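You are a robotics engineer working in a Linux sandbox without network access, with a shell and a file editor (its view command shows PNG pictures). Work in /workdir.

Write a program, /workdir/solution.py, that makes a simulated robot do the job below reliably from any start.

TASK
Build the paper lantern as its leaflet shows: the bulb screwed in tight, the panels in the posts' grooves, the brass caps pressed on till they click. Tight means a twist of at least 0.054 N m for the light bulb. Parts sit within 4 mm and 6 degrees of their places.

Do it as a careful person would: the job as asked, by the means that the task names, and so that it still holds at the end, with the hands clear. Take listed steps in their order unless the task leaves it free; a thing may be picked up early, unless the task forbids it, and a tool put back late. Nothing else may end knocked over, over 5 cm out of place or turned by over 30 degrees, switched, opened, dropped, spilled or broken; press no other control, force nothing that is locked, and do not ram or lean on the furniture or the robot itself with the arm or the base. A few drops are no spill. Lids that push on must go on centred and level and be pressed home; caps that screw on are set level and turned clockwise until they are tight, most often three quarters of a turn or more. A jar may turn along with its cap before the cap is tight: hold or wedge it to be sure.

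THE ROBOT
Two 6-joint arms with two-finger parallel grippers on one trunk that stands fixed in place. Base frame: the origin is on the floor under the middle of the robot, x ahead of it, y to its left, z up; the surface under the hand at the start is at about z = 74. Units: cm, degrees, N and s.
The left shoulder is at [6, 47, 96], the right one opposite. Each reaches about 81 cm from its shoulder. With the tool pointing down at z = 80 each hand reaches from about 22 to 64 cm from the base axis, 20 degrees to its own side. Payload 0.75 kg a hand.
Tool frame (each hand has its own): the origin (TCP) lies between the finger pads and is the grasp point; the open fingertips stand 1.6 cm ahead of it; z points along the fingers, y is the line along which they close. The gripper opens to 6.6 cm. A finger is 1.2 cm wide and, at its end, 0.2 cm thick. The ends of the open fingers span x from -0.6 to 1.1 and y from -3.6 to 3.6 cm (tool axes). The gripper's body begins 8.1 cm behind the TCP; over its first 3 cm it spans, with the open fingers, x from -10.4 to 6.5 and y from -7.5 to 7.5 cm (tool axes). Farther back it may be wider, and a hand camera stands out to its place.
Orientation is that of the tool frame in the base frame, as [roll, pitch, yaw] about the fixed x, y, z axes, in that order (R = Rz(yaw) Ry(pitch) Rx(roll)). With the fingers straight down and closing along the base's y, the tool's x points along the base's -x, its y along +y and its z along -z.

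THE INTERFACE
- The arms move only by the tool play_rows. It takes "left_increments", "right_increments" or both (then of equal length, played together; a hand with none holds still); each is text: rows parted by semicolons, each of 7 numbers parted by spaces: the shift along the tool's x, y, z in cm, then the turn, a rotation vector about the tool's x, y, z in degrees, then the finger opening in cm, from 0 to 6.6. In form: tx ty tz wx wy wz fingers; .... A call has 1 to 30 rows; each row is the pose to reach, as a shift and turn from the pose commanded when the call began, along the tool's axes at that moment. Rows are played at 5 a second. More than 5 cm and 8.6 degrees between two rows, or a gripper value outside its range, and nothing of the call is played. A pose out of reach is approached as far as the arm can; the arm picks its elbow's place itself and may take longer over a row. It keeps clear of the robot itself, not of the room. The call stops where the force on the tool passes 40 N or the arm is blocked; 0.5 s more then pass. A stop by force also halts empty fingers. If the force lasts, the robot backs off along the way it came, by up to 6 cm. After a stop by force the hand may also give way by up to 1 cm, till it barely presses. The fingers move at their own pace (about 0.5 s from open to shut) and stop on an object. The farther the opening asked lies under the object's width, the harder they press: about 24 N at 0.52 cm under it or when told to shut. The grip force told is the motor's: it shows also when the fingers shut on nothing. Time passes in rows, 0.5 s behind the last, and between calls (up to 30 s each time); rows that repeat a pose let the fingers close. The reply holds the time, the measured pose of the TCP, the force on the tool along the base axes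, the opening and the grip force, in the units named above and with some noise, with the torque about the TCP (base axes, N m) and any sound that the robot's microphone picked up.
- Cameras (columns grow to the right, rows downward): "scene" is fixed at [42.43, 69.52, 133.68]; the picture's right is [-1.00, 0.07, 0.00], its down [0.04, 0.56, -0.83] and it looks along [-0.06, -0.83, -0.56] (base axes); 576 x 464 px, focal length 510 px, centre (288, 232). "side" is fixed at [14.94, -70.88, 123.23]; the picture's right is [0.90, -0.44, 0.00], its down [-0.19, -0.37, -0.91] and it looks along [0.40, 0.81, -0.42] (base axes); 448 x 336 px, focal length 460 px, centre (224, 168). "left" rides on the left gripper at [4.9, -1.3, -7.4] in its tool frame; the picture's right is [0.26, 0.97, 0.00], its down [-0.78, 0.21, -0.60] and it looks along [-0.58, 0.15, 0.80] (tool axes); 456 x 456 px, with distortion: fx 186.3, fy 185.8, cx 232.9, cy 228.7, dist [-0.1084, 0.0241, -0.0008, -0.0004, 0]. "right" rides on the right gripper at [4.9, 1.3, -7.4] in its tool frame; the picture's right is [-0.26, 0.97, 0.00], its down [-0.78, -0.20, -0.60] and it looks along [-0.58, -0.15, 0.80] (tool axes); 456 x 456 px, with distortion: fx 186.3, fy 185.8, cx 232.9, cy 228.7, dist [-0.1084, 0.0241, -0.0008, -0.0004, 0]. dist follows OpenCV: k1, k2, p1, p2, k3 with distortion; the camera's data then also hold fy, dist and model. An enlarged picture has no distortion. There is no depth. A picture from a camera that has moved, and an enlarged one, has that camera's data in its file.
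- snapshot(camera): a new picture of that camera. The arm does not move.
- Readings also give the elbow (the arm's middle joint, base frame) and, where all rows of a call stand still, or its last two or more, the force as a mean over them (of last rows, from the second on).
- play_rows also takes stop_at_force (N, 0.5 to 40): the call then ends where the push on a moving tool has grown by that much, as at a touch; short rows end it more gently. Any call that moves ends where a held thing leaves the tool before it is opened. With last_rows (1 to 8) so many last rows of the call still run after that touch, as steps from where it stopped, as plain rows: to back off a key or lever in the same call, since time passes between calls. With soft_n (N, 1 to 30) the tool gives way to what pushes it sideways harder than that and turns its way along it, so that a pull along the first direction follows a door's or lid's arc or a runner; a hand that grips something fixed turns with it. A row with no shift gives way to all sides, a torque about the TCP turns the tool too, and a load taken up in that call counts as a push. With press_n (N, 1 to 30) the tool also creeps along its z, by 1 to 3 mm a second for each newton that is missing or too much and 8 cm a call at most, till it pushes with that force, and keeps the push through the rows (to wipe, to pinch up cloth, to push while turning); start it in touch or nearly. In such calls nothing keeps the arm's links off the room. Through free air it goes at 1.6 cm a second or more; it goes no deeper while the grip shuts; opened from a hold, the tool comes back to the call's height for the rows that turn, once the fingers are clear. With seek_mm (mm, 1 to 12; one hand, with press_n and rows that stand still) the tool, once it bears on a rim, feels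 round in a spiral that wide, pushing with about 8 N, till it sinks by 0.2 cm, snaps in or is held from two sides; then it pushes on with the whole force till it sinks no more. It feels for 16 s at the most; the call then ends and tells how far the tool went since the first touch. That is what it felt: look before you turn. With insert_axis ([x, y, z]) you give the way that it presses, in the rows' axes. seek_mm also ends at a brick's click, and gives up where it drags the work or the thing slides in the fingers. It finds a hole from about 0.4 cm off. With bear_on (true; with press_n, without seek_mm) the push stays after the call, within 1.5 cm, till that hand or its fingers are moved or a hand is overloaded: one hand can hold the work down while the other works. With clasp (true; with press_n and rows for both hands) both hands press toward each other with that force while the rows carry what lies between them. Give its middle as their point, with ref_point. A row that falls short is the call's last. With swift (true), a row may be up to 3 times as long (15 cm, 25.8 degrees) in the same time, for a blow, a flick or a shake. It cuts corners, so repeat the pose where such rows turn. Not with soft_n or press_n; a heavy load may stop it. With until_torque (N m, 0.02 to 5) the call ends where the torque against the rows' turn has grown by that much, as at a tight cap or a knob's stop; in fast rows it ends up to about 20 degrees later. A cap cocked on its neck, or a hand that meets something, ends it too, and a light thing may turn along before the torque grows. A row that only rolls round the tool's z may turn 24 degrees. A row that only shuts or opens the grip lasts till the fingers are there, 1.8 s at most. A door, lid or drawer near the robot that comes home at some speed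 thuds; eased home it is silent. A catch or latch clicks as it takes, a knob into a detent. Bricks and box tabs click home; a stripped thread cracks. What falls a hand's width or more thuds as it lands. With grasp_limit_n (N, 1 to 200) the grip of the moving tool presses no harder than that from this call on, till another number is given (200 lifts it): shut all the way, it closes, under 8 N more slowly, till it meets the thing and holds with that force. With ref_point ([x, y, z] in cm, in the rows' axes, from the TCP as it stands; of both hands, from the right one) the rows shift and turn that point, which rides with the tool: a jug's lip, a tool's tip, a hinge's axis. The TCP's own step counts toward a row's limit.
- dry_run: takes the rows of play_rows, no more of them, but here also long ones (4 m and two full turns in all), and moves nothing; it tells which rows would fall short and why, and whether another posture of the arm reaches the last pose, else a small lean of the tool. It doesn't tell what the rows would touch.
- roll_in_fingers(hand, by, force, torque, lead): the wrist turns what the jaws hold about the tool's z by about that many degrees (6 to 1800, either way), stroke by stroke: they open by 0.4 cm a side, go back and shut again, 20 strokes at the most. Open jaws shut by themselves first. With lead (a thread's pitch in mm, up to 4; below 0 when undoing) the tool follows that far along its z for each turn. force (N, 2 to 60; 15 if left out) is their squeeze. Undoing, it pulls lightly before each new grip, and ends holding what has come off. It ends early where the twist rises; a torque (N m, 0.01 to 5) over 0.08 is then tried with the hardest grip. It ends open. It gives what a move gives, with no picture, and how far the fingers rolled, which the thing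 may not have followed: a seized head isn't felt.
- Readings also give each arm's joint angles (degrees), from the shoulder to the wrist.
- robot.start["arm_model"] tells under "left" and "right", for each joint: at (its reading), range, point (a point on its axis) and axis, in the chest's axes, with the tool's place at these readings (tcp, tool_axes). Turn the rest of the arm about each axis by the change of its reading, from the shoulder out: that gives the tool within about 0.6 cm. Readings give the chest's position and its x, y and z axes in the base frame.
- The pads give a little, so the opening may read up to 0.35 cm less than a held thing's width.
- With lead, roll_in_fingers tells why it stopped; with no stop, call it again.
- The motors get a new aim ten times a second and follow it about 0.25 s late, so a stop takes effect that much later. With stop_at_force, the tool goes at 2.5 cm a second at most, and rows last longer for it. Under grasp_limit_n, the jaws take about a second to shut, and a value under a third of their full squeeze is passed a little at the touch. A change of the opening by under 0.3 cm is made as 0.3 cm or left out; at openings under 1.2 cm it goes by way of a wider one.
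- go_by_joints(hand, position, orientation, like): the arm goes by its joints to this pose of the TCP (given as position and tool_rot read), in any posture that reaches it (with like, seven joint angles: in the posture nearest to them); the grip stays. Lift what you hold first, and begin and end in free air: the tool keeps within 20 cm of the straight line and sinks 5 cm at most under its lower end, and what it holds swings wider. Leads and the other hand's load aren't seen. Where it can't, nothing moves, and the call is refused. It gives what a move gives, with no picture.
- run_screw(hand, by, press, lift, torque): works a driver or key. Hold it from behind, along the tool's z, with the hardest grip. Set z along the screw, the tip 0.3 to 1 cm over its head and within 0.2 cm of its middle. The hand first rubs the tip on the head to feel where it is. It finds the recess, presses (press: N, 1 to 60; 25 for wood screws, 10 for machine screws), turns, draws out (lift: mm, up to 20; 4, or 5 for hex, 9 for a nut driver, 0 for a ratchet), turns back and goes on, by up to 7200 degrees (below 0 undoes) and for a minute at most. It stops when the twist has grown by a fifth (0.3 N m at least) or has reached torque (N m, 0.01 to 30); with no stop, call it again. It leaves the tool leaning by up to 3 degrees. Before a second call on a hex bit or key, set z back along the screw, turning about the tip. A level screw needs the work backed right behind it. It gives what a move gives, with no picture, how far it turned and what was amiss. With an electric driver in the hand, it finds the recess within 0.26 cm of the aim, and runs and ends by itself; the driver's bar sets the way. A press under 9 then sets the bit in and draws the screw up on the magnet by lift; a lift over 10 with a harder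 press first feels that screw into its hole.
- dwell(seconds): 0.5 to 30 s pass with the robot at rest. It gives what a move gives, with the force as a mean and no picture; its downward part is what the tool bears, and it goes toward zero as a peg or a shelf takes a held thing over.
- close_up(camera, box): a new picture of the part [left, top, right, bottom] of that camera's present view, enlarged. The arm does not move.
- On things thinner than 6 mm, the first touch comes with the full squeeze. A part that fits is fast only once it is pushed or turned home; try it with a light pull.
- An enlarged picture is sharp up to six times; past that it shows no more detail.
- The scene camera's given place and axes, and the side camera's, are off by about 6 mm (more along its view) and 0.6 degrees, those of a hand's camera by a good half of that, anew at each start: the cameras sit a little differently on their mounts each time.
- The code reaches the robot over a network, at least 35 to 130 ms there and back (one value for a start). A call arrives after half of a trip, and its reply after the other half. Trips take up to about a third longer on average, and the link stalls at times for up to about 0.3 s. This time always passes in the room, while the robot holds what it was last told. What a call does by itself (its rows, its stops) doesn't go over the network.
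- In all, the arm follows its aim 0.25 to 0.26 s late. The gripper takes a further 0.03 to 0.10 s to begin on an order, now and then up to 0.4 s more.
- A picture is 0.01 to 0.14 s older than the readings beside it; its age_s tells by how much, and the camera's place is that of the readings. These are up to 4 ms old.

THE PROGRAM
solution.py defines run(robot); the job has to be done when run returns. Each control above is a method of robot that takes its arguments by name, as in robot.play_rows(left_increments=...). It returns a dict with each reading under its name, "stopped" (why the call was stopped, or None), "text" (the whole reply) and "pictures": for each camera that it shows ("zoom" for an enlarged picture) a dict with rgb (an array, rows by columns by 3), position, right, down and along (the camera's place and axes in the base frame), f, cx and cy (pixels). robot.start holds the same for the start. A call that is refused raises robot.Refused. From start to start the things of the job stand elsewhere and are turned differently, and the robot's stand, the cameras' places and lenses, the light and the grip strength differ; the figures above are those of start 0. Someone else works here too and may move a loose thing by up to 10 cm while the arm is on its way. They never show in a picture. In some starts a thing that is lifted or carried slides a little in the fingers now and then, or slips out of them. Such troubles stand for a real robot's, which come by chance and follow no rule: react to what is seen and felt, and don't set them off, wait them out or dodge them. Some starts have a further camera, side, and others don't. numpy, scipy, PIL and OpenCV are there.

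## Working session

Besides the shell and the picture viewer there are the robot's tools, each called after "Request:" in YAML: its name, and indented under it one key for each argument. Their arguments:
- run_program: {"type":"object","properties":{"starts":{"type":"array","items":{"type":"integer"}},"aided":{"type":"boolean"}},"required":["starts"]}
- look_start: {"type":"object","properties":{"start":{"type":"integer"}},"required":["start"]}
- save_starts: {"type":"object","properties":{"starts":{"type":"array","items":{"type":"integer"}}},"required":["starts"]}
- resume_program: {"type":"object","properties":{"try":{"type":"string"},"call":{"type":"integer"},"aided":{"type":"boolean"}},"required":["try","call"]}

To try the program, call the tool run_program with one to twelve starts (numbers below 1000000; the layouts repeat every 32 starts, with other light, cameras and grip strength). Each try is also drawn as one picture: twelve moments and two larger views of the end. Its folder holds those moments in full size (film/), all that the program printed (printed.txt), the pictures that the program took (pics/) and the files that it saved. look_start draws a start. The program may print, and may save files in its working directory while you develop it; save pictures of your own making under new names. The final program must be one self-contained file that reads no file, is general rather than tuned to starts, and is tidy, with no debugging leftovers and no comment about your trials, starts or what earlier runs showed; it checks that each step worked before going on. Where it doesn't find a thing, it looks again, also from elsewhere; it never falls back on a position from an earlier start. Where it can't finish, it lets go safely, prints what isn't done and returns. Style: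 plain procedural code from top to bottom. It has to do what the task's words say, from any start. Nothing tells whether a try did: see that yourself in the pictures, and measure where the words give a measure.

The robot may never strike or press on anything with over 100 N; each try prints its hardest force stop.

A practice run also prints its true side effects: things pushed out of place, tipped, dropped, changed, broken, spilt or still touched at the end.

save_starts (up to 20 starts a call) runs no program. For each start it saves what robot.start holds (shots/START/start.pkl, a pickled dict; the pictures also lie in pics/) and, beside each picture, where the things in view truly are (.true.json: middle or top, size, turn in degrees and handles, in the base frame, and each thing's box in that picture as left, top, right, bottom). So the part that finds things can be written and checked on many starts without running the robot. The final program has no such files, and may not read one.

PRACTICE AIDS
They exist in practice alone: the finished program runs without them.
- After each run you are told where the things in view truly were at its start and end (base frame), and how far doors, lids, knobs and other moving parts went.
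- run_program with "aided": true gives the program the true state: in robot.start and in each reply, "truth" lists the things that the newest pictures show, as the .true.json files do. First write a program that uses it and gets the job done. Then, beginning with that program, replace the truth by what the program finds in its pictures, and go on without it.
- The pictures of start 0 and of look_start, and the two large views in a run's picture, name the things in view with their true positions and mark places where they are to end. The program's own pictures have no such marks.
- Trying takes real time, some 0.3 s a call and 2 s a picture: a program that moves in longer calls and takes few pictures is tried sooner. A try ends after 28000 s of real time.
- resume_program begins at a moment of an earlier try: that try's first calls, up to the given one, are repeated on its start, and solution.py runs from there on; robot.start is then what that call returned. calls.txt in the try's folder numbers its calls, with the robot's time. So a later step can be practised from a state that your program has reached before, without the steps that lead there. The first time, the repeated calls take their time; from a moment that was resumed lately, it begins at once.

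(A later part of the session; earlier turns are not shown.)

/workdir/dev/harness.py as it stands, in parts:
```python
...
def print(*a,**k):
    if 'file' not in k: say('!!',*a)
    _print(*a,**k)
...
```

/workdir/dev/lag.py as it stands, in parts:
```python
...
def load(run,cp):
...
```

View /tmp/m.png

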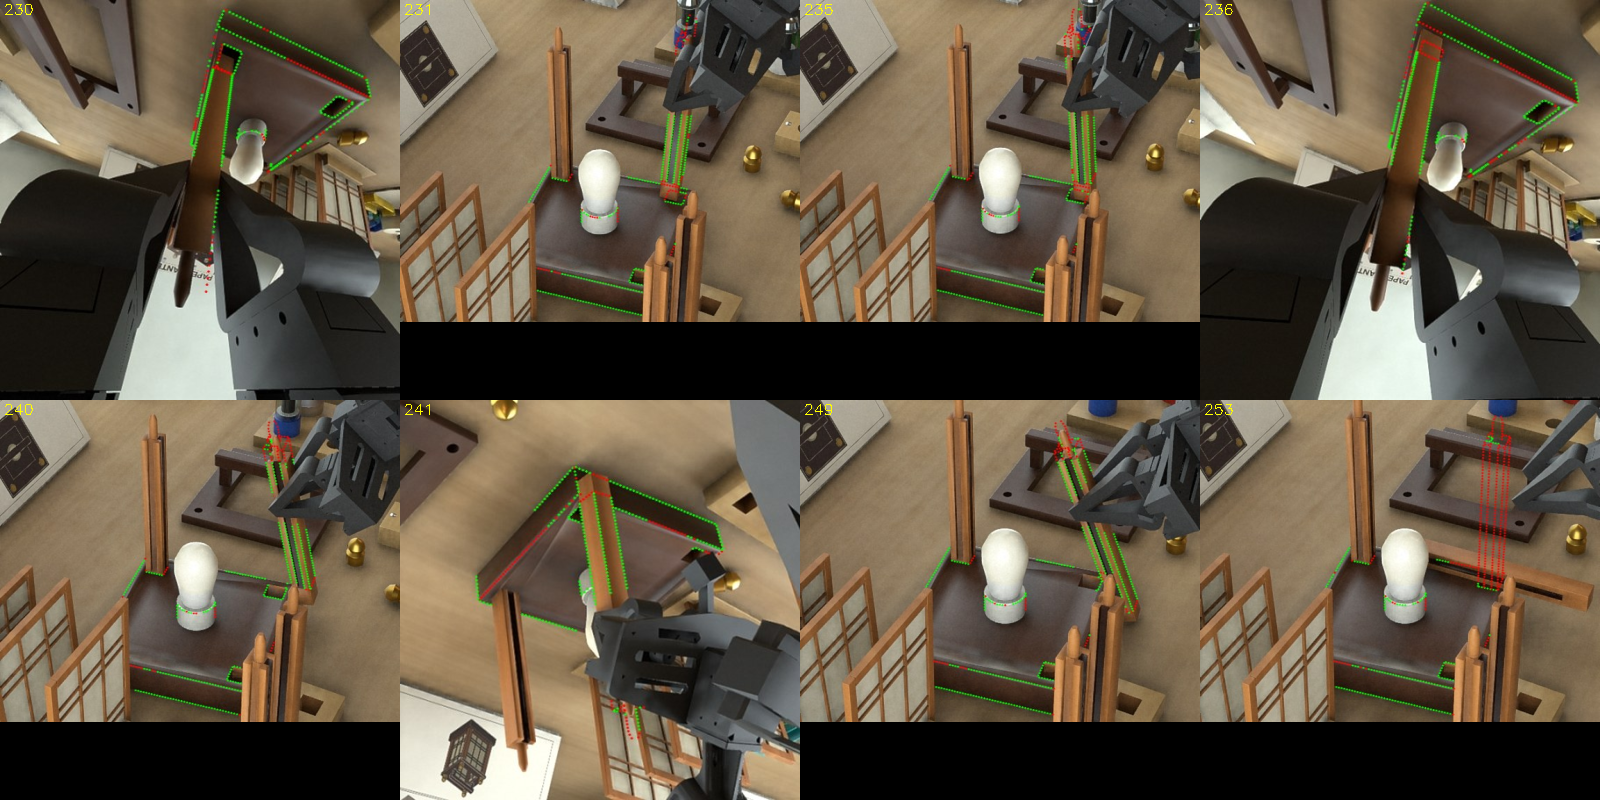

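```bash
cd /workdir && cat > /tmp/a.py <<'E'
import pickle,glob,numpy as np
calls=pickle.load(open(glob.glob('runs/047_start133*/calls.pkl')[0],'rb'))
print(type(calls),len(calls)); print(calls[231] if not isinstance(calls[231],tuple) else [type(x) for x in calls[231]])
E
python3 /tmp/a.py | cut -c1-1500; sed -n 226,252p runs/047_start133*/calls.txt | cut -c1-200; cat src/e_*.py
```

```text
<class 'list'> 191
226 428.8 s close_up
227 436.5 s play_rows
228 439.5 s play_rows
229 441.4 s play_rows
230 441.6 s close_up
231 441.8 s close_up
232 443.1 s play_rows
233 444.5 s play_rows
234 446.4 s play_rows
235 446.6 s close_up
236 446.8 s close_up
237 448.9 s play_rows
238 450.5 s play_rows
239 452.5 s play_rows
240 452.6 s close_up
241 452.9 s close_up
242 453.1 s close_up
243 455.6 s play_rows
244 456.4 s play_rows
245 457.9 s play_rows
246 460.7 s play_rows
247 461.7 s play_rows
248 462.8 s play_rows
249 462.9 s close_up
250 464.5 s play_rows
251 466.0 s play_rows
252 466.2 s close_up


# ---------------------------------------------------------------- keeping clear of things

FAR = 6.0
GROUND = [(np.eye(4), np.array([((20, -120, 60), (120, 120, TABLE - 0.01))])),
          (np.eye(4), np.array([((-30, -70, 70), (18.5, 70, 84))]))]


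def box_list(bodies):
    """The poses of the middles of all the bodies' boxes, and their half sizes."""
    return (np.concatenate([pose[..., None, :, :] @ shift(*boxes.mean(1).T) for pose, boxes in bodies], -3),
            np.concatenate([(boxes[:, 1] - boxes[:, 0]) / 2 for _, boxes in bodies]))


def gaps(moving, fixed, far=FAR):
    """For each of the moving bodies' stacked poses, their distance from the fixed boxes (by separating axes)."""
    (a, half_a), (b, half_b) = box_list(moving), fixed
    local = ((a[:, :, None, None, :3, 3] - b[:, None, :3, 3]) @ b[:, :3, :3])[..., 0, :]
    rough = np.linalg.norm(np.maximum(np.abs(local) - half_b, 0), axis=-1) - np.linalg.norm(half_a, axis=1)[:, None]
    n, k, m = np.nonzero(rough < far)
    own = np.swapaxes(a[n, k, :3, :3], 1, 2) @ b[m, :3, :3]
    square = np.broadcast_to(np.eye(3), own.shape)
    axes = unit(np.concatenate([square, own, np.cross(square[:, :, None], own[:, None] + 1e-7).reshape(-1, 9, 3)], 1))
    apart = (np.abs(axes @ local[n, k, m, :, None]) - np.abs(axes) @ half_b[m, :, None]
             - np.abs(axes @ np.swapaxes(own, 1, 2)) @ half_a[k, :, None])
    result = np.full(len(a), far)
    np.minimum.at(result, n, apart.max(1)[:, 0])
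    return result


def grown(bodies, margin):
    return [(pose, boxes + np.array([[-margin], [margin]])) for pose, boxes in bodies]


def holder_of(cell, name):
    while name is not None and name not in HANDS:
        name = cell["parents"][name]
    return name


def arm_at(cell, hand, q, opening=None):
    """The bodies of an arm at these joint angles, with the part that it holds."""
    arm, links = cell["arms"][hand], link_poses(shoulder(cell, hand), q)
    bodies = arm_bodies(hand, links, arm["width"] if opening is None else opening)
    return bodies + [(links[6] @ cell["poses"][name], shape_of(name)["boxes"]) for name in [arm["holds"]] if name]


def loose_bodies(cell, without=()):
    return [(pose_of(cell, name), shape_of(name)["boxes"]) for name in parts(cell)
            if name not in without and cell["parents"][name] not in without and not holder_of(cell, name)]


def room(cell, without=(), more=()):
    """The boxes of everything but the arms."""
    return box_list(GROUND + cell["scenery"] + cell["ceiling"] + loose_bodies(cell, without) + list(more))


def other_arm(cell, hand):
    return grown(arm_at(cell, OTHER[hand], joints(cell, OTHER[hand])), 2.0)


# ---------------------------------------------------------------- finding a way

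JOINT_REACH = np.array([45, 45, 35, 20, 22, 12])


def finely(way, step=1.0):
    """More postures along a way through the joints' space, so that no part of the arm goes far between two."""
    way = np.asarray(way)
    along = np.r_[0, np.cumsum(np.linalg.norm(np.diff(way, axis=0) * JOINT_REACH, axis=1) + 1e-6)]
    places = np.union1d(along, np.arange(0, along[-1], step))
    return np.stack([np.interp(places, along, joint) for joint in way.T], 1)


def straight_way(cell, hand, start, end):
    count = int(np.linalg.norm(start[:3, 3] - end[:3, 3]) / 0.7) + 3
    return posture(shoulder(cell, hand), between(start, end, np.linspace(0, 1, count)))


def find_way(cell, hand, goal, margin, fixed):
    """Postures that lead to the goal with a margin, which may be less near tight ends. None if there are none."""
    base, rng = shoulder(cell, hand), cell["random"]
    ends = np.array([joints(cell, hand), goal])
    tools = forward(base, ends)
    tight = gaps(arm_at(cell, hand, ends), fixed)

    def clear(qs):
        from_ends = np.linalg.norm((qs[:, None] - ends) * JOINT_REACH, axis=2)
        needed = np.minimum(margin, (tight - 0.15 + 0.1 * from_ends).min(1))
        return gaps(arm_at(cell, hand, qs), fixed, margin + 0.1) >= needed

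    if clear(finely(ends, 1.5)).all():
        return ends
    beside = [shift(0, 0, up) @ tools @ shift(0, 0, -back) for up in (0, 3, 7, 12, 18) for back in (0, 3, 8)][1:]
    around = (ends[0] + rng.uniform(size=(90, 1)) * (ends[1] - ends[0])
              + DEG * rng.normal((0, -18, 0, 0, 0, 0), (14, 14, 18, 20, 22, 22), (90, 6)))
    nodes = np.clip(np.concatenate([posture(base, np.concatenate(beside)), around]), *JOINT_RANGE)
    nodes = np.concatenate([ends, nodes[clear(nodes)]])
    cost = np.linalg.norm((nodes[:, None] - nodes) * JOINT_REACH, axis=2) + 4
    checked = set()
    for _ in range(500):
        before = dijkstra(cost, indices=0, return_predecessors=True)[1]
        if before[1] < 0:
            break
        route = [1]
        while route[0]:
            route.insert(0, before[route[0]])
        for a, b in zip(route, route[1:]):
            if (a, b) not in checked and not clear(finely(nodes[[a, b]], 1.5)).all():
                cost[a, b] = cost[b, a] = np.inf
                break
            checked.add((a, b))
        else:
            return nodes[route]
    return None


# ---------------------------------------------------------------- moving
# A joint trails its command: by its friction, in the direction that it last turned, and by what it
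# sags. Both grow with the lever of the hand's weight. What is left over is learned on the spot as a trim.

FRICTION = DEG * np.array([[0.11, 0.03, 0.2, 0.17, 0.22, 0.12], [0, 0.016, 0.0075, 0, 0, 0]])
SAG = DEG * np.array([[0, 0.18, 0, 0, 0, 0], [0, 0.027, 0.013, 0.06, 0.03, 0]])
STIFFNESS = np.array([43, 265, 227, 10.4, 37, 10.4]) * 100
PARKED = {"left": DEG * np.array([-55, -45, 105, 0, 100, 0]), "right": DEG * np.array([55, -45, 105, 0, 100, 0])}


def torques(links, point, force):
    return np.r_[force, np.cross(point, force)] @ joint_twists(links)


def give(cell, hand, links, force):
    """How far the joints give way when the hand exerts a force at the foot of what it holds, or at its tips."""
    held = cell["arms"][hand]["holds"]
    return torques(links, apply(links[6], cell["poses"][held][:3, 3] if held else TIPS), force) / STIFFNESS


def aim_for(cell, hand, q):
    """The command that brings an arm to a true posture."""
    arm, links = cell["arms"][hand], link_poses(shoulder(cell, hand), q)
    levers = torques(links, apply(links[6], (0, 0, -12)), Z)
    lag = arm["way"] * (FRICTION[0] + FRICTION[1] * np.abs(levers)) + SAG[0] + SAG[1] * levers
    return q - joints(cell, hand) + arm["read"] + lag + arm["trim"] + give(cell, hand, links, arm["lift"] * Z)


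def play(cell, hand, aims, opening=None, **options):
    """Sends rows that command these joint angles. Gives the robot's last reply."""
    arm = cell["arms"][hand]
    if opening is not None:
        arm["opening"] = opening
    for first in range(0, len(aims), 30):
        chunk = np.clip(aims[first:first + 30], *JOINT_ENDS)
        steps = inverse(forward(SHOULDER[hand], arm["aim"])) @ forward(SHOULDER[hand], chunk)
        rows = [np.r_[to_twist(step) / (1, 1, 1, DEG, DEG, DEG), arm["opening"]] for step in steps]
        text = "; ".join(" ".join(f"{value:.4f}" for value in row) for row in rows)
        reply = note(cell, cell["robot"].play_rows(**{hand + "_increments": text}, **options))
        arm["aim"] = chunk[-1]
        reply["stopped"] = reply["stopped"] or "out of reach" in reply["text"]
        if reply["stopped"]:
            restate_aim(cell, hand)
        if arm["holds"] and arm["width"] < 0.2:
            name, arm["holds"], arm["lift"] = arm["holds"], None, 0
            lose(cell, name)
            raise RuntimeError(f"{name} is no longer in the hand")
        if reply["stopped"]:
            break
    return reply


def restate_aim(cell, hand):
    """After the robot has moved or stopped by itself, commands the pose at which the hand is."""
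    arm = cell["arms"][hand]
    arm.update(trim=np.zeros(6), way=np.zeros(6), goal=joints(cell, hand))
    arm["aim"] = np.clip(aim_for(cell, hand, arm["goal"]), *JOINT_ENDS)
    tool = forward(SHOULDER[hand], arm["aim"])
    angles = np.insert(arm["aim"] * JOINT_SIGN[hand] / DEG, 2, 0)
    orientation = Rotation.from_matrix(tool[:3, :3]).as_euler("xyz", True)
    try:
        note(cell, cell["robot"].go_by_joints(hand=hand, position=tool[:3, 3].tolist(),
                                              orientation=orientation.tolist(), like=angles.tolist()))
    except cell["robot"].Refused:
        pass


def follow(cell, hand, way, pace=3.0, hold=0, **options):
    """Moves along a way of true postures, by about pace cm a row. Gives the robot's last reply."""
    arm = cell["arms"][hand]
    way = finely(way, 0.5)
    aims, arm["goal"] = [arm["aim"]], way[-1]
    for before, q in zip(way, way[1:]):
        arm["way"] = np.clip(arm["way"] + (q - before) / (0.05 * DEG), -1, 1)
        arm["trim"] = arm["trim"] * np.exp(-np.abs(q - before).max() / (30 * DEG))
        aims.append(aim_for(cell, hand, q))
    tools = forward(SHOULDER[hand], np.array(aims))
    steps = np.abs(np.diff(aims, axis=0)).max(1) / (2.0 * DEG)
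    for k, step in enumerate(inverse(tools[:-1]) @ tools[1:]):
        twist = to_twist(step)
        steps[k] = max(steps[k], np.linalg.norm(twist[:3]), np.linalg.norm(twist[3:]) / (1.8 * DEG)) + 1e-9
    along = np.r_[0, np.cumsum(steps)]
    count = int(along[-1] / pace) + 1
    share = np.arange(1, count + 1) / count
    places = np.r_[share - 0.5 * np.sin(2 * np.pi * share) / (2 * np.pi), np.ones(hold)] * along[-1]
    return play(cell, hand, np.stack([np.interp(places, along, joint) for joint in np.array(aims).T], 1), **options)


def go_straight(cell, hand, pose, pace=1.5, **options):
    return follow(cell, hand, straight_way(cell, hand, pose_of(cell, hand), pose), pace, **options)


def push(cell, hand, steps, pace=0.8, **options):
    """Goes on from the last goal through tool poses, each with a force that the hand exerts if it is held there."""
    qs = [posture(shoulder(cell, hand), tool) for tool, _ in steps]
    way = [q + give(cell, hand, link_poses(shoulder(cell, hand), q), force) for q, (_, force) in zip(qs, steps)]
    return follow(cell, hand, [cell["arms"][hand]["goal"]] + way, pace, **options)


def borne(cell, hand):
    """Whether something pushes the hand up harder than the joints' friction explains."""
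    return cell["arms"][hand]["force"][2] > 9


def settle(cell, hand, pose, tolerance=0.2, point=(0, 0, 0), tries=4):
    """Brings a point of the tool, in free air, to where it is with the tool at this pose."""
    arm, goal = cell["arms"][hand], posture(shoulder(cell, hand), pose)
    reply = go_straight(cell, hand, pose, 1.2)
    for _ in range(tries):
        there = np.linalg.norm(apply(pose_of(cell, hand), point) - apply(pose, point)) < tolerance
        if there or reply["stopped"] or borne(cell, hand):
            break
        miss = goal - joints(cell, hand)
        arm["trim"] = arm["trim"] + np.clip(0.5 * miss, -0.5 * DEG, 0.5 * DEG)
        reply = follow(cell, hand, [joints(cell, hand), goal], 1.5)


def set_fingers(cell, hand, opening, **options):
    return play(cell, hand, np.array([cell["arms"][hand]["aim"]] * 3), opening, **options)


def travel(cell, hand, goal, pace=3.0, **options):
    """Goes to a posture round all that is known. Tells whether the hand got there."""
    for margin in (2.5, 1.6, 1.0):
        way = find_way(cell, hand, goal, margin, room(cell, more=other_arm(cell, hand)))
        if way is not None:
            return not follow(cell, hand, way, pace * min(1, margin / 2), **options)["stopped"]
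    return False


def make_room(cell, hand, postures):
    """Parks the other arm if this one, on its way through these postures, would come near it."""
    way = finely(np.concatenate([[joints(cell, hand)], postures]), 4.0)
    if gaps(arm_at(cell, hand, way), box_list(other_arm(cell, hand))).min() < 3:
        travel(cell, OTHER[hand], PARKED[OTHER[hand]])Traceback (most recent call last):
  File "/tmp/a.py", line 3, in <module>
    print(type(calls),len(calls)); print(calls[231] if not isinstance(calls[231],tuple) else [type(x) for x in calls[231]])
                                                                      ~~~~~^^^^^
IndexError: list index out of range
```

```bash
cd /workdir && cat > /tmp/a.py <<'E'
import pickle,glob,numpy as np
np.set_printoptions(precision=1,suppress=True,linewidth=200)
calls=pickle.load(open(glob.glob('runs/047_start133*/calls.pkl')[0],'rb'))
c=calls[130]; print(type(c), [type(x) for x in c] if not isinstance(c,dict) else c.keys())
print(str(c)[:2500])
E
python3 /tmp/a.py; sed -n 1,180p src/a_*.py | grep -n "JOINT\|def " | head -60
```

```text
<class 'tuple'> [<class 'int'>, <class 'str'>, <class 'dict'>, <class 'dict'>]
(211, 'play_rows', {'left_increments': '0.3384 -0.0867 0.4367 0.0944 -0.0117 -0.1376 0.0000; 0.6766 -0.1406 0.8734 0.1257 -0.0388 -0.2528 0.0000'}, {'stopped': None, 'time_s': 407.3, 'left_position': [53.45, 3.79, 84.37], 'left_tool_rot': [174.6, 28.9, 90.9], 'left_force': [0.9, -1.3, 3.6], 'left_ft_torque': [0.15, 0.17, -0.08], 'left_width': 1.48, 'left_grasp_force': 29.7, 'left_joint angles': [36.5, 52.8, 0.0, 51.9, 23.4, 54.8, -61.4], 'left_elbow': [28.09, 30.62, 109.42], 'right_position': [15.17, -33.65, 117.33], 'right_tool_rot': [-179.0, 20.2, -121.2], 'right_force': [0.7, 2.5, 1.9], 'right_ft_torque': [0.18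, -0.05, -0.01], 'right_width': 5.66, 'right_grasp_force': 0.1, 'right_joint angles': [55.2, -44.8, 0.0, 105.7, 0.3, 98.9, -3.3], 'right_elbow': [-3.69, -60.89, 121.5], "left joints allow a turn about the tool's z of": [110.0, -230.0], 'chest position': [-0.01, -0.02, 95.99], 'chest axes': [[1.0, 0.0, 0.0], [0.0, 1.0, 0.0], [0.0, 0.0, 1.0]]})
22:def insist(condition, trouble):
30:def shift(x, y, z):
36:def turn_about(axis, angle):
44:def turn_x(angle):
48:def turn_y(angle):
52:def turn_z(angle):
56:def inverse(pose):
64:def apply(pose, points):
71:def from_twist(twist):
78:def to_twist(pose):
87:def adjoint(pose):
96:def unit(vectors):
100:def wrap(angle, period=2 * np.pi):
104:def heading(vector):
108:def combinations(*values):
113:def flat_pose(x, y, yaw, z=TABLE):
117:def levelled(pose, z):
121:def tool_turn(azimuth, lean):
126:def between(start, end, parts):
135:JOINT_SIGN = {"left": np.array([-1, 1, 1, -1, 1, -1]), "right": np.ones(6)}
136:JOINT_RANGE = DEG * np.array([[-150, -80, 23, -150, 11, -172], [150, 70.5, 168, 150, 124, 172]])
137:JOINT_ENDS = DEG * np.array([[-174, -103, 12, -174, 1, -174], [174, 69.9, 177, 174, 125.9, 174]])
141:def link_poses(shoulder, q):
152:def forward(shoulder, q):
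156:def joint_twists(links):
163:def posture(shoulder, pose):
178:def joint_room(q):
180:    return np.minimum(q - JOINT_RANGE[0], JOINT_RANGE[1] - q).min(-1)
```

```bash
cd /workdir && cat > /tmp/a.py <<'E'
import pickle,glob,numpy as np,sys
np.set_printoptions(precision=1,suppress=True,linewidth=200)
calls=pickle.load(open(glob.glob('runs/'+sys.argv[1]+'*/calls.pkl')[0],'rb'))
h=sys.argv[2]
for n,name,a,r in calls:
    if int(sys.argv[3])<=n<=int(sys.argv[4]):
        rows=a.get(h+'_increments','').split(';')
        print(n,name,len(rows),np.array(rows[-1].split(),float),r['stopped'],r[h+'_position'],r[h+'_tool_rot'],'F',r[h+'_force'],'q',r[h+'_joint angles'],r[h+'_width'],r[h+'_grasp_force'])
E
python3 /tmp/a.py 047_start133 left 220 251;  python3 /tmp/a.py 047_start133 left 284 324
```

```text
221 play_rows 2 [-0.2  0.1  1.7  0.1  0.6  0.7  3.7] None [35.23, 29.68, 85.78] [176.5, 27.9, 80.5] F [1.5, -0.2, 2.8] q [15.0, 7.4, 0.0, 128.5, 40.4, 45.0, -113.0] 3.8 0.1
222 play_rows 3 [-0.1 -0.   2.8  0.   0.   0.1  3.7] None [35.18, 28.27, 83.36] [176.6, 27.9, 80.5] F [0.6, -0.4, 2.4] q [17.6, 11.7, 0.0, 128.9, 44.4, 40.5, -115.8] 3.8 0.1
223 play_rows 3 [0. 0. 0. 0. 0. 0. 0.] None [35.17, 28.27, 83.34] [176.7, 27.9, 80.8] F [-1.7, 0.0, 3.3] q [17.6, 11.7, 0.0, 128.9, 44.4, 40.4, -115.6] 1.52 29.1
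224 play_rows 6 [-2.6  0.9 -4.7 -1.3 -0.3  0.2  0. ] None [35.16, 28.22, 87.75] [176.8, 27.8, 81.0] F [2.3, -0.3, -4.7] q [17.7, 5.1, 0.0, 126.6, 38.0, 47.1, -106.6] 1.52 29.4
227 play_rows 30 [-28.8  14.9 -10.5 -56.3 -26.2 -93.    0. ] None [45.87, 6.17, 111.88] [-157.1, 47.0, -153.5] F [-5.0, 7.0, -2.9] q [58.6, 22.2, 0.0, 62.3, -43.6, 67.5, 81.9] 1.48 29.1
228 play_rows 12 [19.1  2.5 12.1 -9.4 19.8 16.4  0. ] None [43.34, 1.91, 89.78] [177.7, 30.0, -178.2] F [-6.0, 9.7, -0.4] q [59.4, 42.3, 0.0, 61.5, -30.0, 66.1, 71.7] 1.48 28.6
229 play_rows 7 [ 1.1  0.7  0.2  5.2 -6.4 -2.8  0. ] None [42.74, 2.57, 88.76] [-176.3, 36.7, -175.8] F [3.1, -5.6, 3.9] q [60.6, 37.1, 0.0, 75.6, -39.6, 53.3, 84.0] 1.52 29.0
232 play_rows 3 [ 1.6  0.4  1.7 -0.8 -1.2  0.   0. ] None [43.19, 2.65, 88.7] [-175.1, 39.3, -174.6] F [0.6, 0.8, 12.0] q [60.8, 37.0, 0.0, 77.1, -43.6, 51.7, 87.9] 1.52 29.0
233 play_rows 4 [-2.6 -0.8 -1.5 -4.6  5.7  1.9  0. ] None [43.13, 2.12, 89.59] [178.2, 32.3, -177.2] F [-5.1, 9.3, 0.0] q [60.0, 41.3, 0.0, 64.5, -32.9, 64.1, 75.4] 1.52 29.0
234 play_rows 7 [ 1.2  0.4 -0.   5.9 -6.5 -2.8  0. ] None [42.84, 2.76, 88.62] [-175.2, 38.8, -174.7] F [4.6, -5.5, 3.1] q [61.0, 36.7, 0.0, 77.7, -43.1, 51.8, 87.9] 1.52 28.6
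237 play_rows 7 [ 1.8  0.5  1.7 -3.  -8.6  0.4  0. ] None [43.36, 2.8, 88.33] [-174.4, 48.5, -171.1] F [1.4, -0.3, 10.1] q [63.4, 38.7, 0.0, 79.4, -57.6, 53.6, 102.5] 1.48 28.5
238 play_rows 5 [-2.8 -0.9 -1.1 -3.9  5.5  2.7  0. ] None [42.9, 1.91, 89.33] [177.1, 41.7, -177.1] F [-3.9, 9.6, -0.1] q [63.1, 41.3, 0.0, 68.9, -45.2, 62.2, 86.4] 1.48 29.2
239 play_rows 7 [ 1.2  0.4 -0.1  5.5 -6.1 -3.9  0. ] None [41.92, 2.24, 87.37] [-175.0, 46.9, -172.2] F [4.4, -10.5, -3.2] q [64.7, 39.1, 0.0, 80.0, -56.1, 53.5, 102.5] 1.48 29.2
243 play_rows 9 [  1.2  -0.    0.6  -4.  -14.7   2.5   0. ] None [41.31, 1.87, 87.26] [-179.6, 61.7, -174.2] F [-3.8, 7.3, 2.6] q [69.2, 44.0, 0.0, 79.9, -72.8, 62.6, 115.9] 1.48 29.0
244 play_rows 1 [-1.1  0.4 -0.1 -0.1 -0.4 -0.7  0. ] None [41.56, 2.14, 87.31] [-179.8, 62.5, -174.2] F [1.2, -8.4, -3.5] q [68.9, 44.0, 0.0, 80.3, -73.8, 62.8, 116.6] 1.48 28.6
245 play_rows 5 [ 1.7  0.3 -0.2 -0.   1.9 -0.4  0. ] None [41.31, 2.78, 85.96] [-180.0, 60.9, -173.5] F [2.7, -7.9, -3.8] q [68.8, 44.4, 0.0, 81.5, -72.7, 62.2, 117.7] 1.48 29.0
246 play_rows 11 [ 0.5 -0.8  1.8 -3.7  5.6  5.5  0. ] None [42.31, 1.96, 85.63] [170.3, 55.2, 178.6] F [-3.5, 7.5, 2.4] q [67.3, 47.3, 0.0, 72.8, -63.7, 64.2, 103.5] 1.48 28.8
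247 play_rows 1 [ 0.5 -0.1  0.5  0.5 -0.4  0.1  0. ] None [42.54, 1.88, 85.27] [170.4, 55.6, 178.3] F [-3.3, 5.7, 5.0] q [67.1, 47.9, 0.0, 72.8, -64.5, 63.6, 104.0] 1.48 29.0
248 play_rows 3 [ 1.6  0.3  0.7 -0.6  1.6 -0.   0. ] None [42.94, 2.02, 85.05] [171.5, 55.6, 179.6] F [1.9, 3.1, 10.8] q [66.7, 48.1, 0.0, 72.7, -64.6, 63.2, 104.7] 1.48 29.3
250 play_rows 3 [0.  0.  0.  0.  0.  0.  3.8] None [42.52, 2.24, 83.8] [170.8, 54.3, 179.4] F [0.7, -1.5, 2.3] q [66.8, 49.0, 0.0, 72.9, -63.6, 62.9, 104.9] 3.8 0.0
251 play_rows 5 [-2.8 -0.  -5.7  1.  -2.  -1.4  3.8] None [39.53, 1.43, 87.63] [171.5, 55.7, 179.7] F [4.5, -10.5, -3.9] q [70.5, 44.2, 0.0, 74.9, -62.8, 66.9, 104.7] 3.8 0.0
284 play_rows 2 [-0.1 -0.1  1.8  0.2 -0.   0.   3.7] None [35.28, 24.34, 87.38] [175.5, 28.0, 83.4] F [1.5, -0.2, 3.0] q [24.6, 6.7, 0.0, 125.4, 39.8, 41.1, -99.9] 3.69 0.0
285 play_rows 3 [-0.2  0.2  2.7 -0.3 -0.1  0.2  3.7] None [35.15, 22.93, 84.81] [175.9, 28.3, 83.3] F [-2.5, 2.0, 2.4] q [26.7, 11.4, 0.0, 125.5, 44.1, 37.0, -103.4] 3.69 0.1
286 play_rows 3 [0. 0. 0. 0. 0. 0. 0.] None [35.13, 22.93, 84.79] [176.0, 28.2, 83.5] F [-3.0, 0.9, 2.7] q [26.8, 11.4, 0.0, 125.5, 43.9, 37.0, -103.0] 1.48 29.0
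287 play_rows 6 [-2.7  0.5 -4.6 -0.8 -0.4  0.3  0. ] None [35.1, 22.87, 89.12] [176.2, 28.1, 83.7] F [0.0, -0.3, -5.6] q [27.0, 5.5, 0.0, 122.8, 37.1, 43.6, -93.9] 1.48 29.0
289 play_rows 27 [ -6.1  17.7   3.7 -45.6   4.5 -83.9   0. ] None [52.29, 14.35, 90.93] [177.1, 30.1, 179.7] F [-6.7, 5.5, -0.5] q [42.8, 32.5, 0.0, 76.8, -28.0, 53.0, 56.8] 1.48 29.4
290 play_rows 7 [ 1.4  0.6  0.2  5.4 -6.7 -2.5  0. ] None [51.79, 15.08, 90.19] [-177.0, 37.2, -178.1] F [3.7, -2.6, 5.3] q [42.8, 27.8, 0.0, 89.2, -37.9, 39.0, 68.6] 1.52 29.1
293 play_rows 6 [ 1.3  0.3  1.4 -1.7 -3.4 -1.4  0. ] None [52.28, 15.56, 90.02] [-175.4, 42.2, -174.3] F [1.8, 0.0, 13.4] q [43.5, 27.9, 0.0, 92.0, -49.2, 37.0, 81.9] 1.48 29.1
294 play_rows 5 [-2.8 -1.  -1.4 -4.4  5.4  2.4  0. ] None [52.33, 14.43, 91.16] [177.6, 34.9, -177.8] F [-5.8, 6.4, -0.6] q [44.1, 31.4, 0.0, 80.0, -35.0, 50.2, 65.4] 1.48 29.1
295 play_rows 7 [ 1.4  0.6  0.1  5.4 -6.6 -3.1  0. ] None [51.57, 15.02, 90.17] [-176.2, 41.4, -175.7] F [5.2, -4.0, 3.8] q [44.4, 27.5, 0.0, 92.0, -47.5, 37.7, 79.9] 1.48 28.7
299 play_rows 11 [ 1.7  0.4  1.3 -3.4 -9.4  0.6  0. ] None [51.63, 14.98, 89.94] [-176.1, 52.2, -172.5] F [2.3, -0.4, 10.7] q [47.6, 28.9, 0.0, 96.1, -70.8, 40.0, 104.8] 1.48 28.8
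306 play_rows 6 [-3.2 -0.9 -0.8 -3.6  5.2  3.2  0. ] None [52.02, 14.19, 91.11] [175.0, 45.4, -179.0] F [-5.8, 6.3, 0.9] q [47.5, 30.8, 0.0, 86.2, -53.2, 47.4, 82.8] 1.48 29.0
307 play_rows 5 [ 1.9 -1.2  0.6 -4.1 -5.6  4.1  0. ] None [51.53, 12.98, 90.01] [165.7, 50.8, 173.8] F [-3.2, 4.7, 5.5] q [51.1, 34.7, 0.0, 85.4, -63.4, 52.0, 90.0] 1.48 29.3
311 play_rows 10 [  1.5  -0.    0.3  -0.2 -13.8   2.5   0. ] None [51.37, 12.83, 89.68] [155.4, 64.4, 161.8] F [1.9, -2.0, 9.8] q [53.6, 36.7, 0.0, 92.6, -87.6, 54.6, 111.4] 1.48 29.0
313 play_rows 30 [  6.2  17.9 -16.5  71.6  62.6  56.    0. ] None [32.21, 29.03, 92.63] [-155.4, -2.4, 103.8] F [6.5, -3.8, -1.7] q [25.9, 10.9, 0.0, 105.9, 13.7, 84.1, -53.8] 1.48 29.2
314 play_rows 19 [ -3.2   8.8   0.5 -16.9 -53.8  30.5   0. ] None [40.4, 27.86, 89.16] [172.6, 56.9, 79.4] F [0.5, -0.3, 2.7] q [3.8, 18.6, 0.0, 120.2, 68.4, 64.6, -138.1] 1.48 28.8
317 play_rows 8 [  2.2  -0.2   1.7  -0.2 -13.9   0.9   0. ] None [40.13, 27.61, 86.34] [167.1, 70.6, 73.7] F [-5.6, 0.2, 7.1] q [0.8, 30.2, 0.0, 120.3, 78.9, 74.4, -153.8] 1.48 29.3
318 play_rows 1 [ 0.3 -0.  -0.   0.1  0.7  0.3  0. ] None [40.24, 27.61, 86.34] [167.0, 70.6, 73.6] F [-6.1, 0.8, 10.2] q [0.9, 30.3, 0.0, 120.1, 78.9, 74.4, -153.8] 1.48 29.1
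319 play_rows 2 [ 1.3 -0.3  0.4  0.4  0.4  0.   0. ] None [40.3, 27.43, 85.36] [165.5, 70.8, 71.8] F [-5.9, -1.3, 16.2] q [1.1, 32.3, 0.0, 119.5, 79.5, 74.5, -155.7] 1.52 29.5
320 play_rows 3 [0.  0.  0.  0.  0.  0.  2.3] None [40.3, 27.72, 84.63] [165.1, 69.5, 71.4] F [0.2, 0.1, 2.5] q [0.8, 32.9, 0.0, 119.4, 78.8, 73.4, -156.5] 2.32 0.0
321 play_rows 30 [-1.1  0.9  0.2  1.7 38.7  0.4  2.3] None [40.39, 27.55, 84.4] [177.2, 30.7, 82.5] F [0.0, 0.1, -3.5] q [14.9, 17.6, 0.0, 117.4, 43.4, 46.5, -112.9] 2.32 0.1
322 play_rows 5 [-0.2  0.3 -0.2 -1.   2.7  0.1  2.3] None [40.69, 27.46, 84.69] [176.5, 28.0, 82.5] F [0.1, -0.5, -4.3] q [16.2, 16.9, 0.0, 116.7, 39.6, 45.3, -108.6] 2.32 0.1
323 play_rows 3 [0. 0. 0. 0. 0. 0. 0.] None [40.72, 27.47, 84.66] [176.3, 27.7, 82.4] F [1.1, 0.5, -4.5] q [16.3, 16.9, 0.0, 116.7, 39.3, 45.1, -108.4] 0.0 22.7
324 play_rows 5 [-2.1  0.1 -3.9  0.4  0.3 -0.1  0. ] None [40.7, 27.49, 89.03] [176.3, 27.7, 82.5] F [0.4, -0.1, -4.1] q [16.4, 11.4, 0.0, 114.3, 35.0, 51.3, -101.9] 0.0 23.4
```

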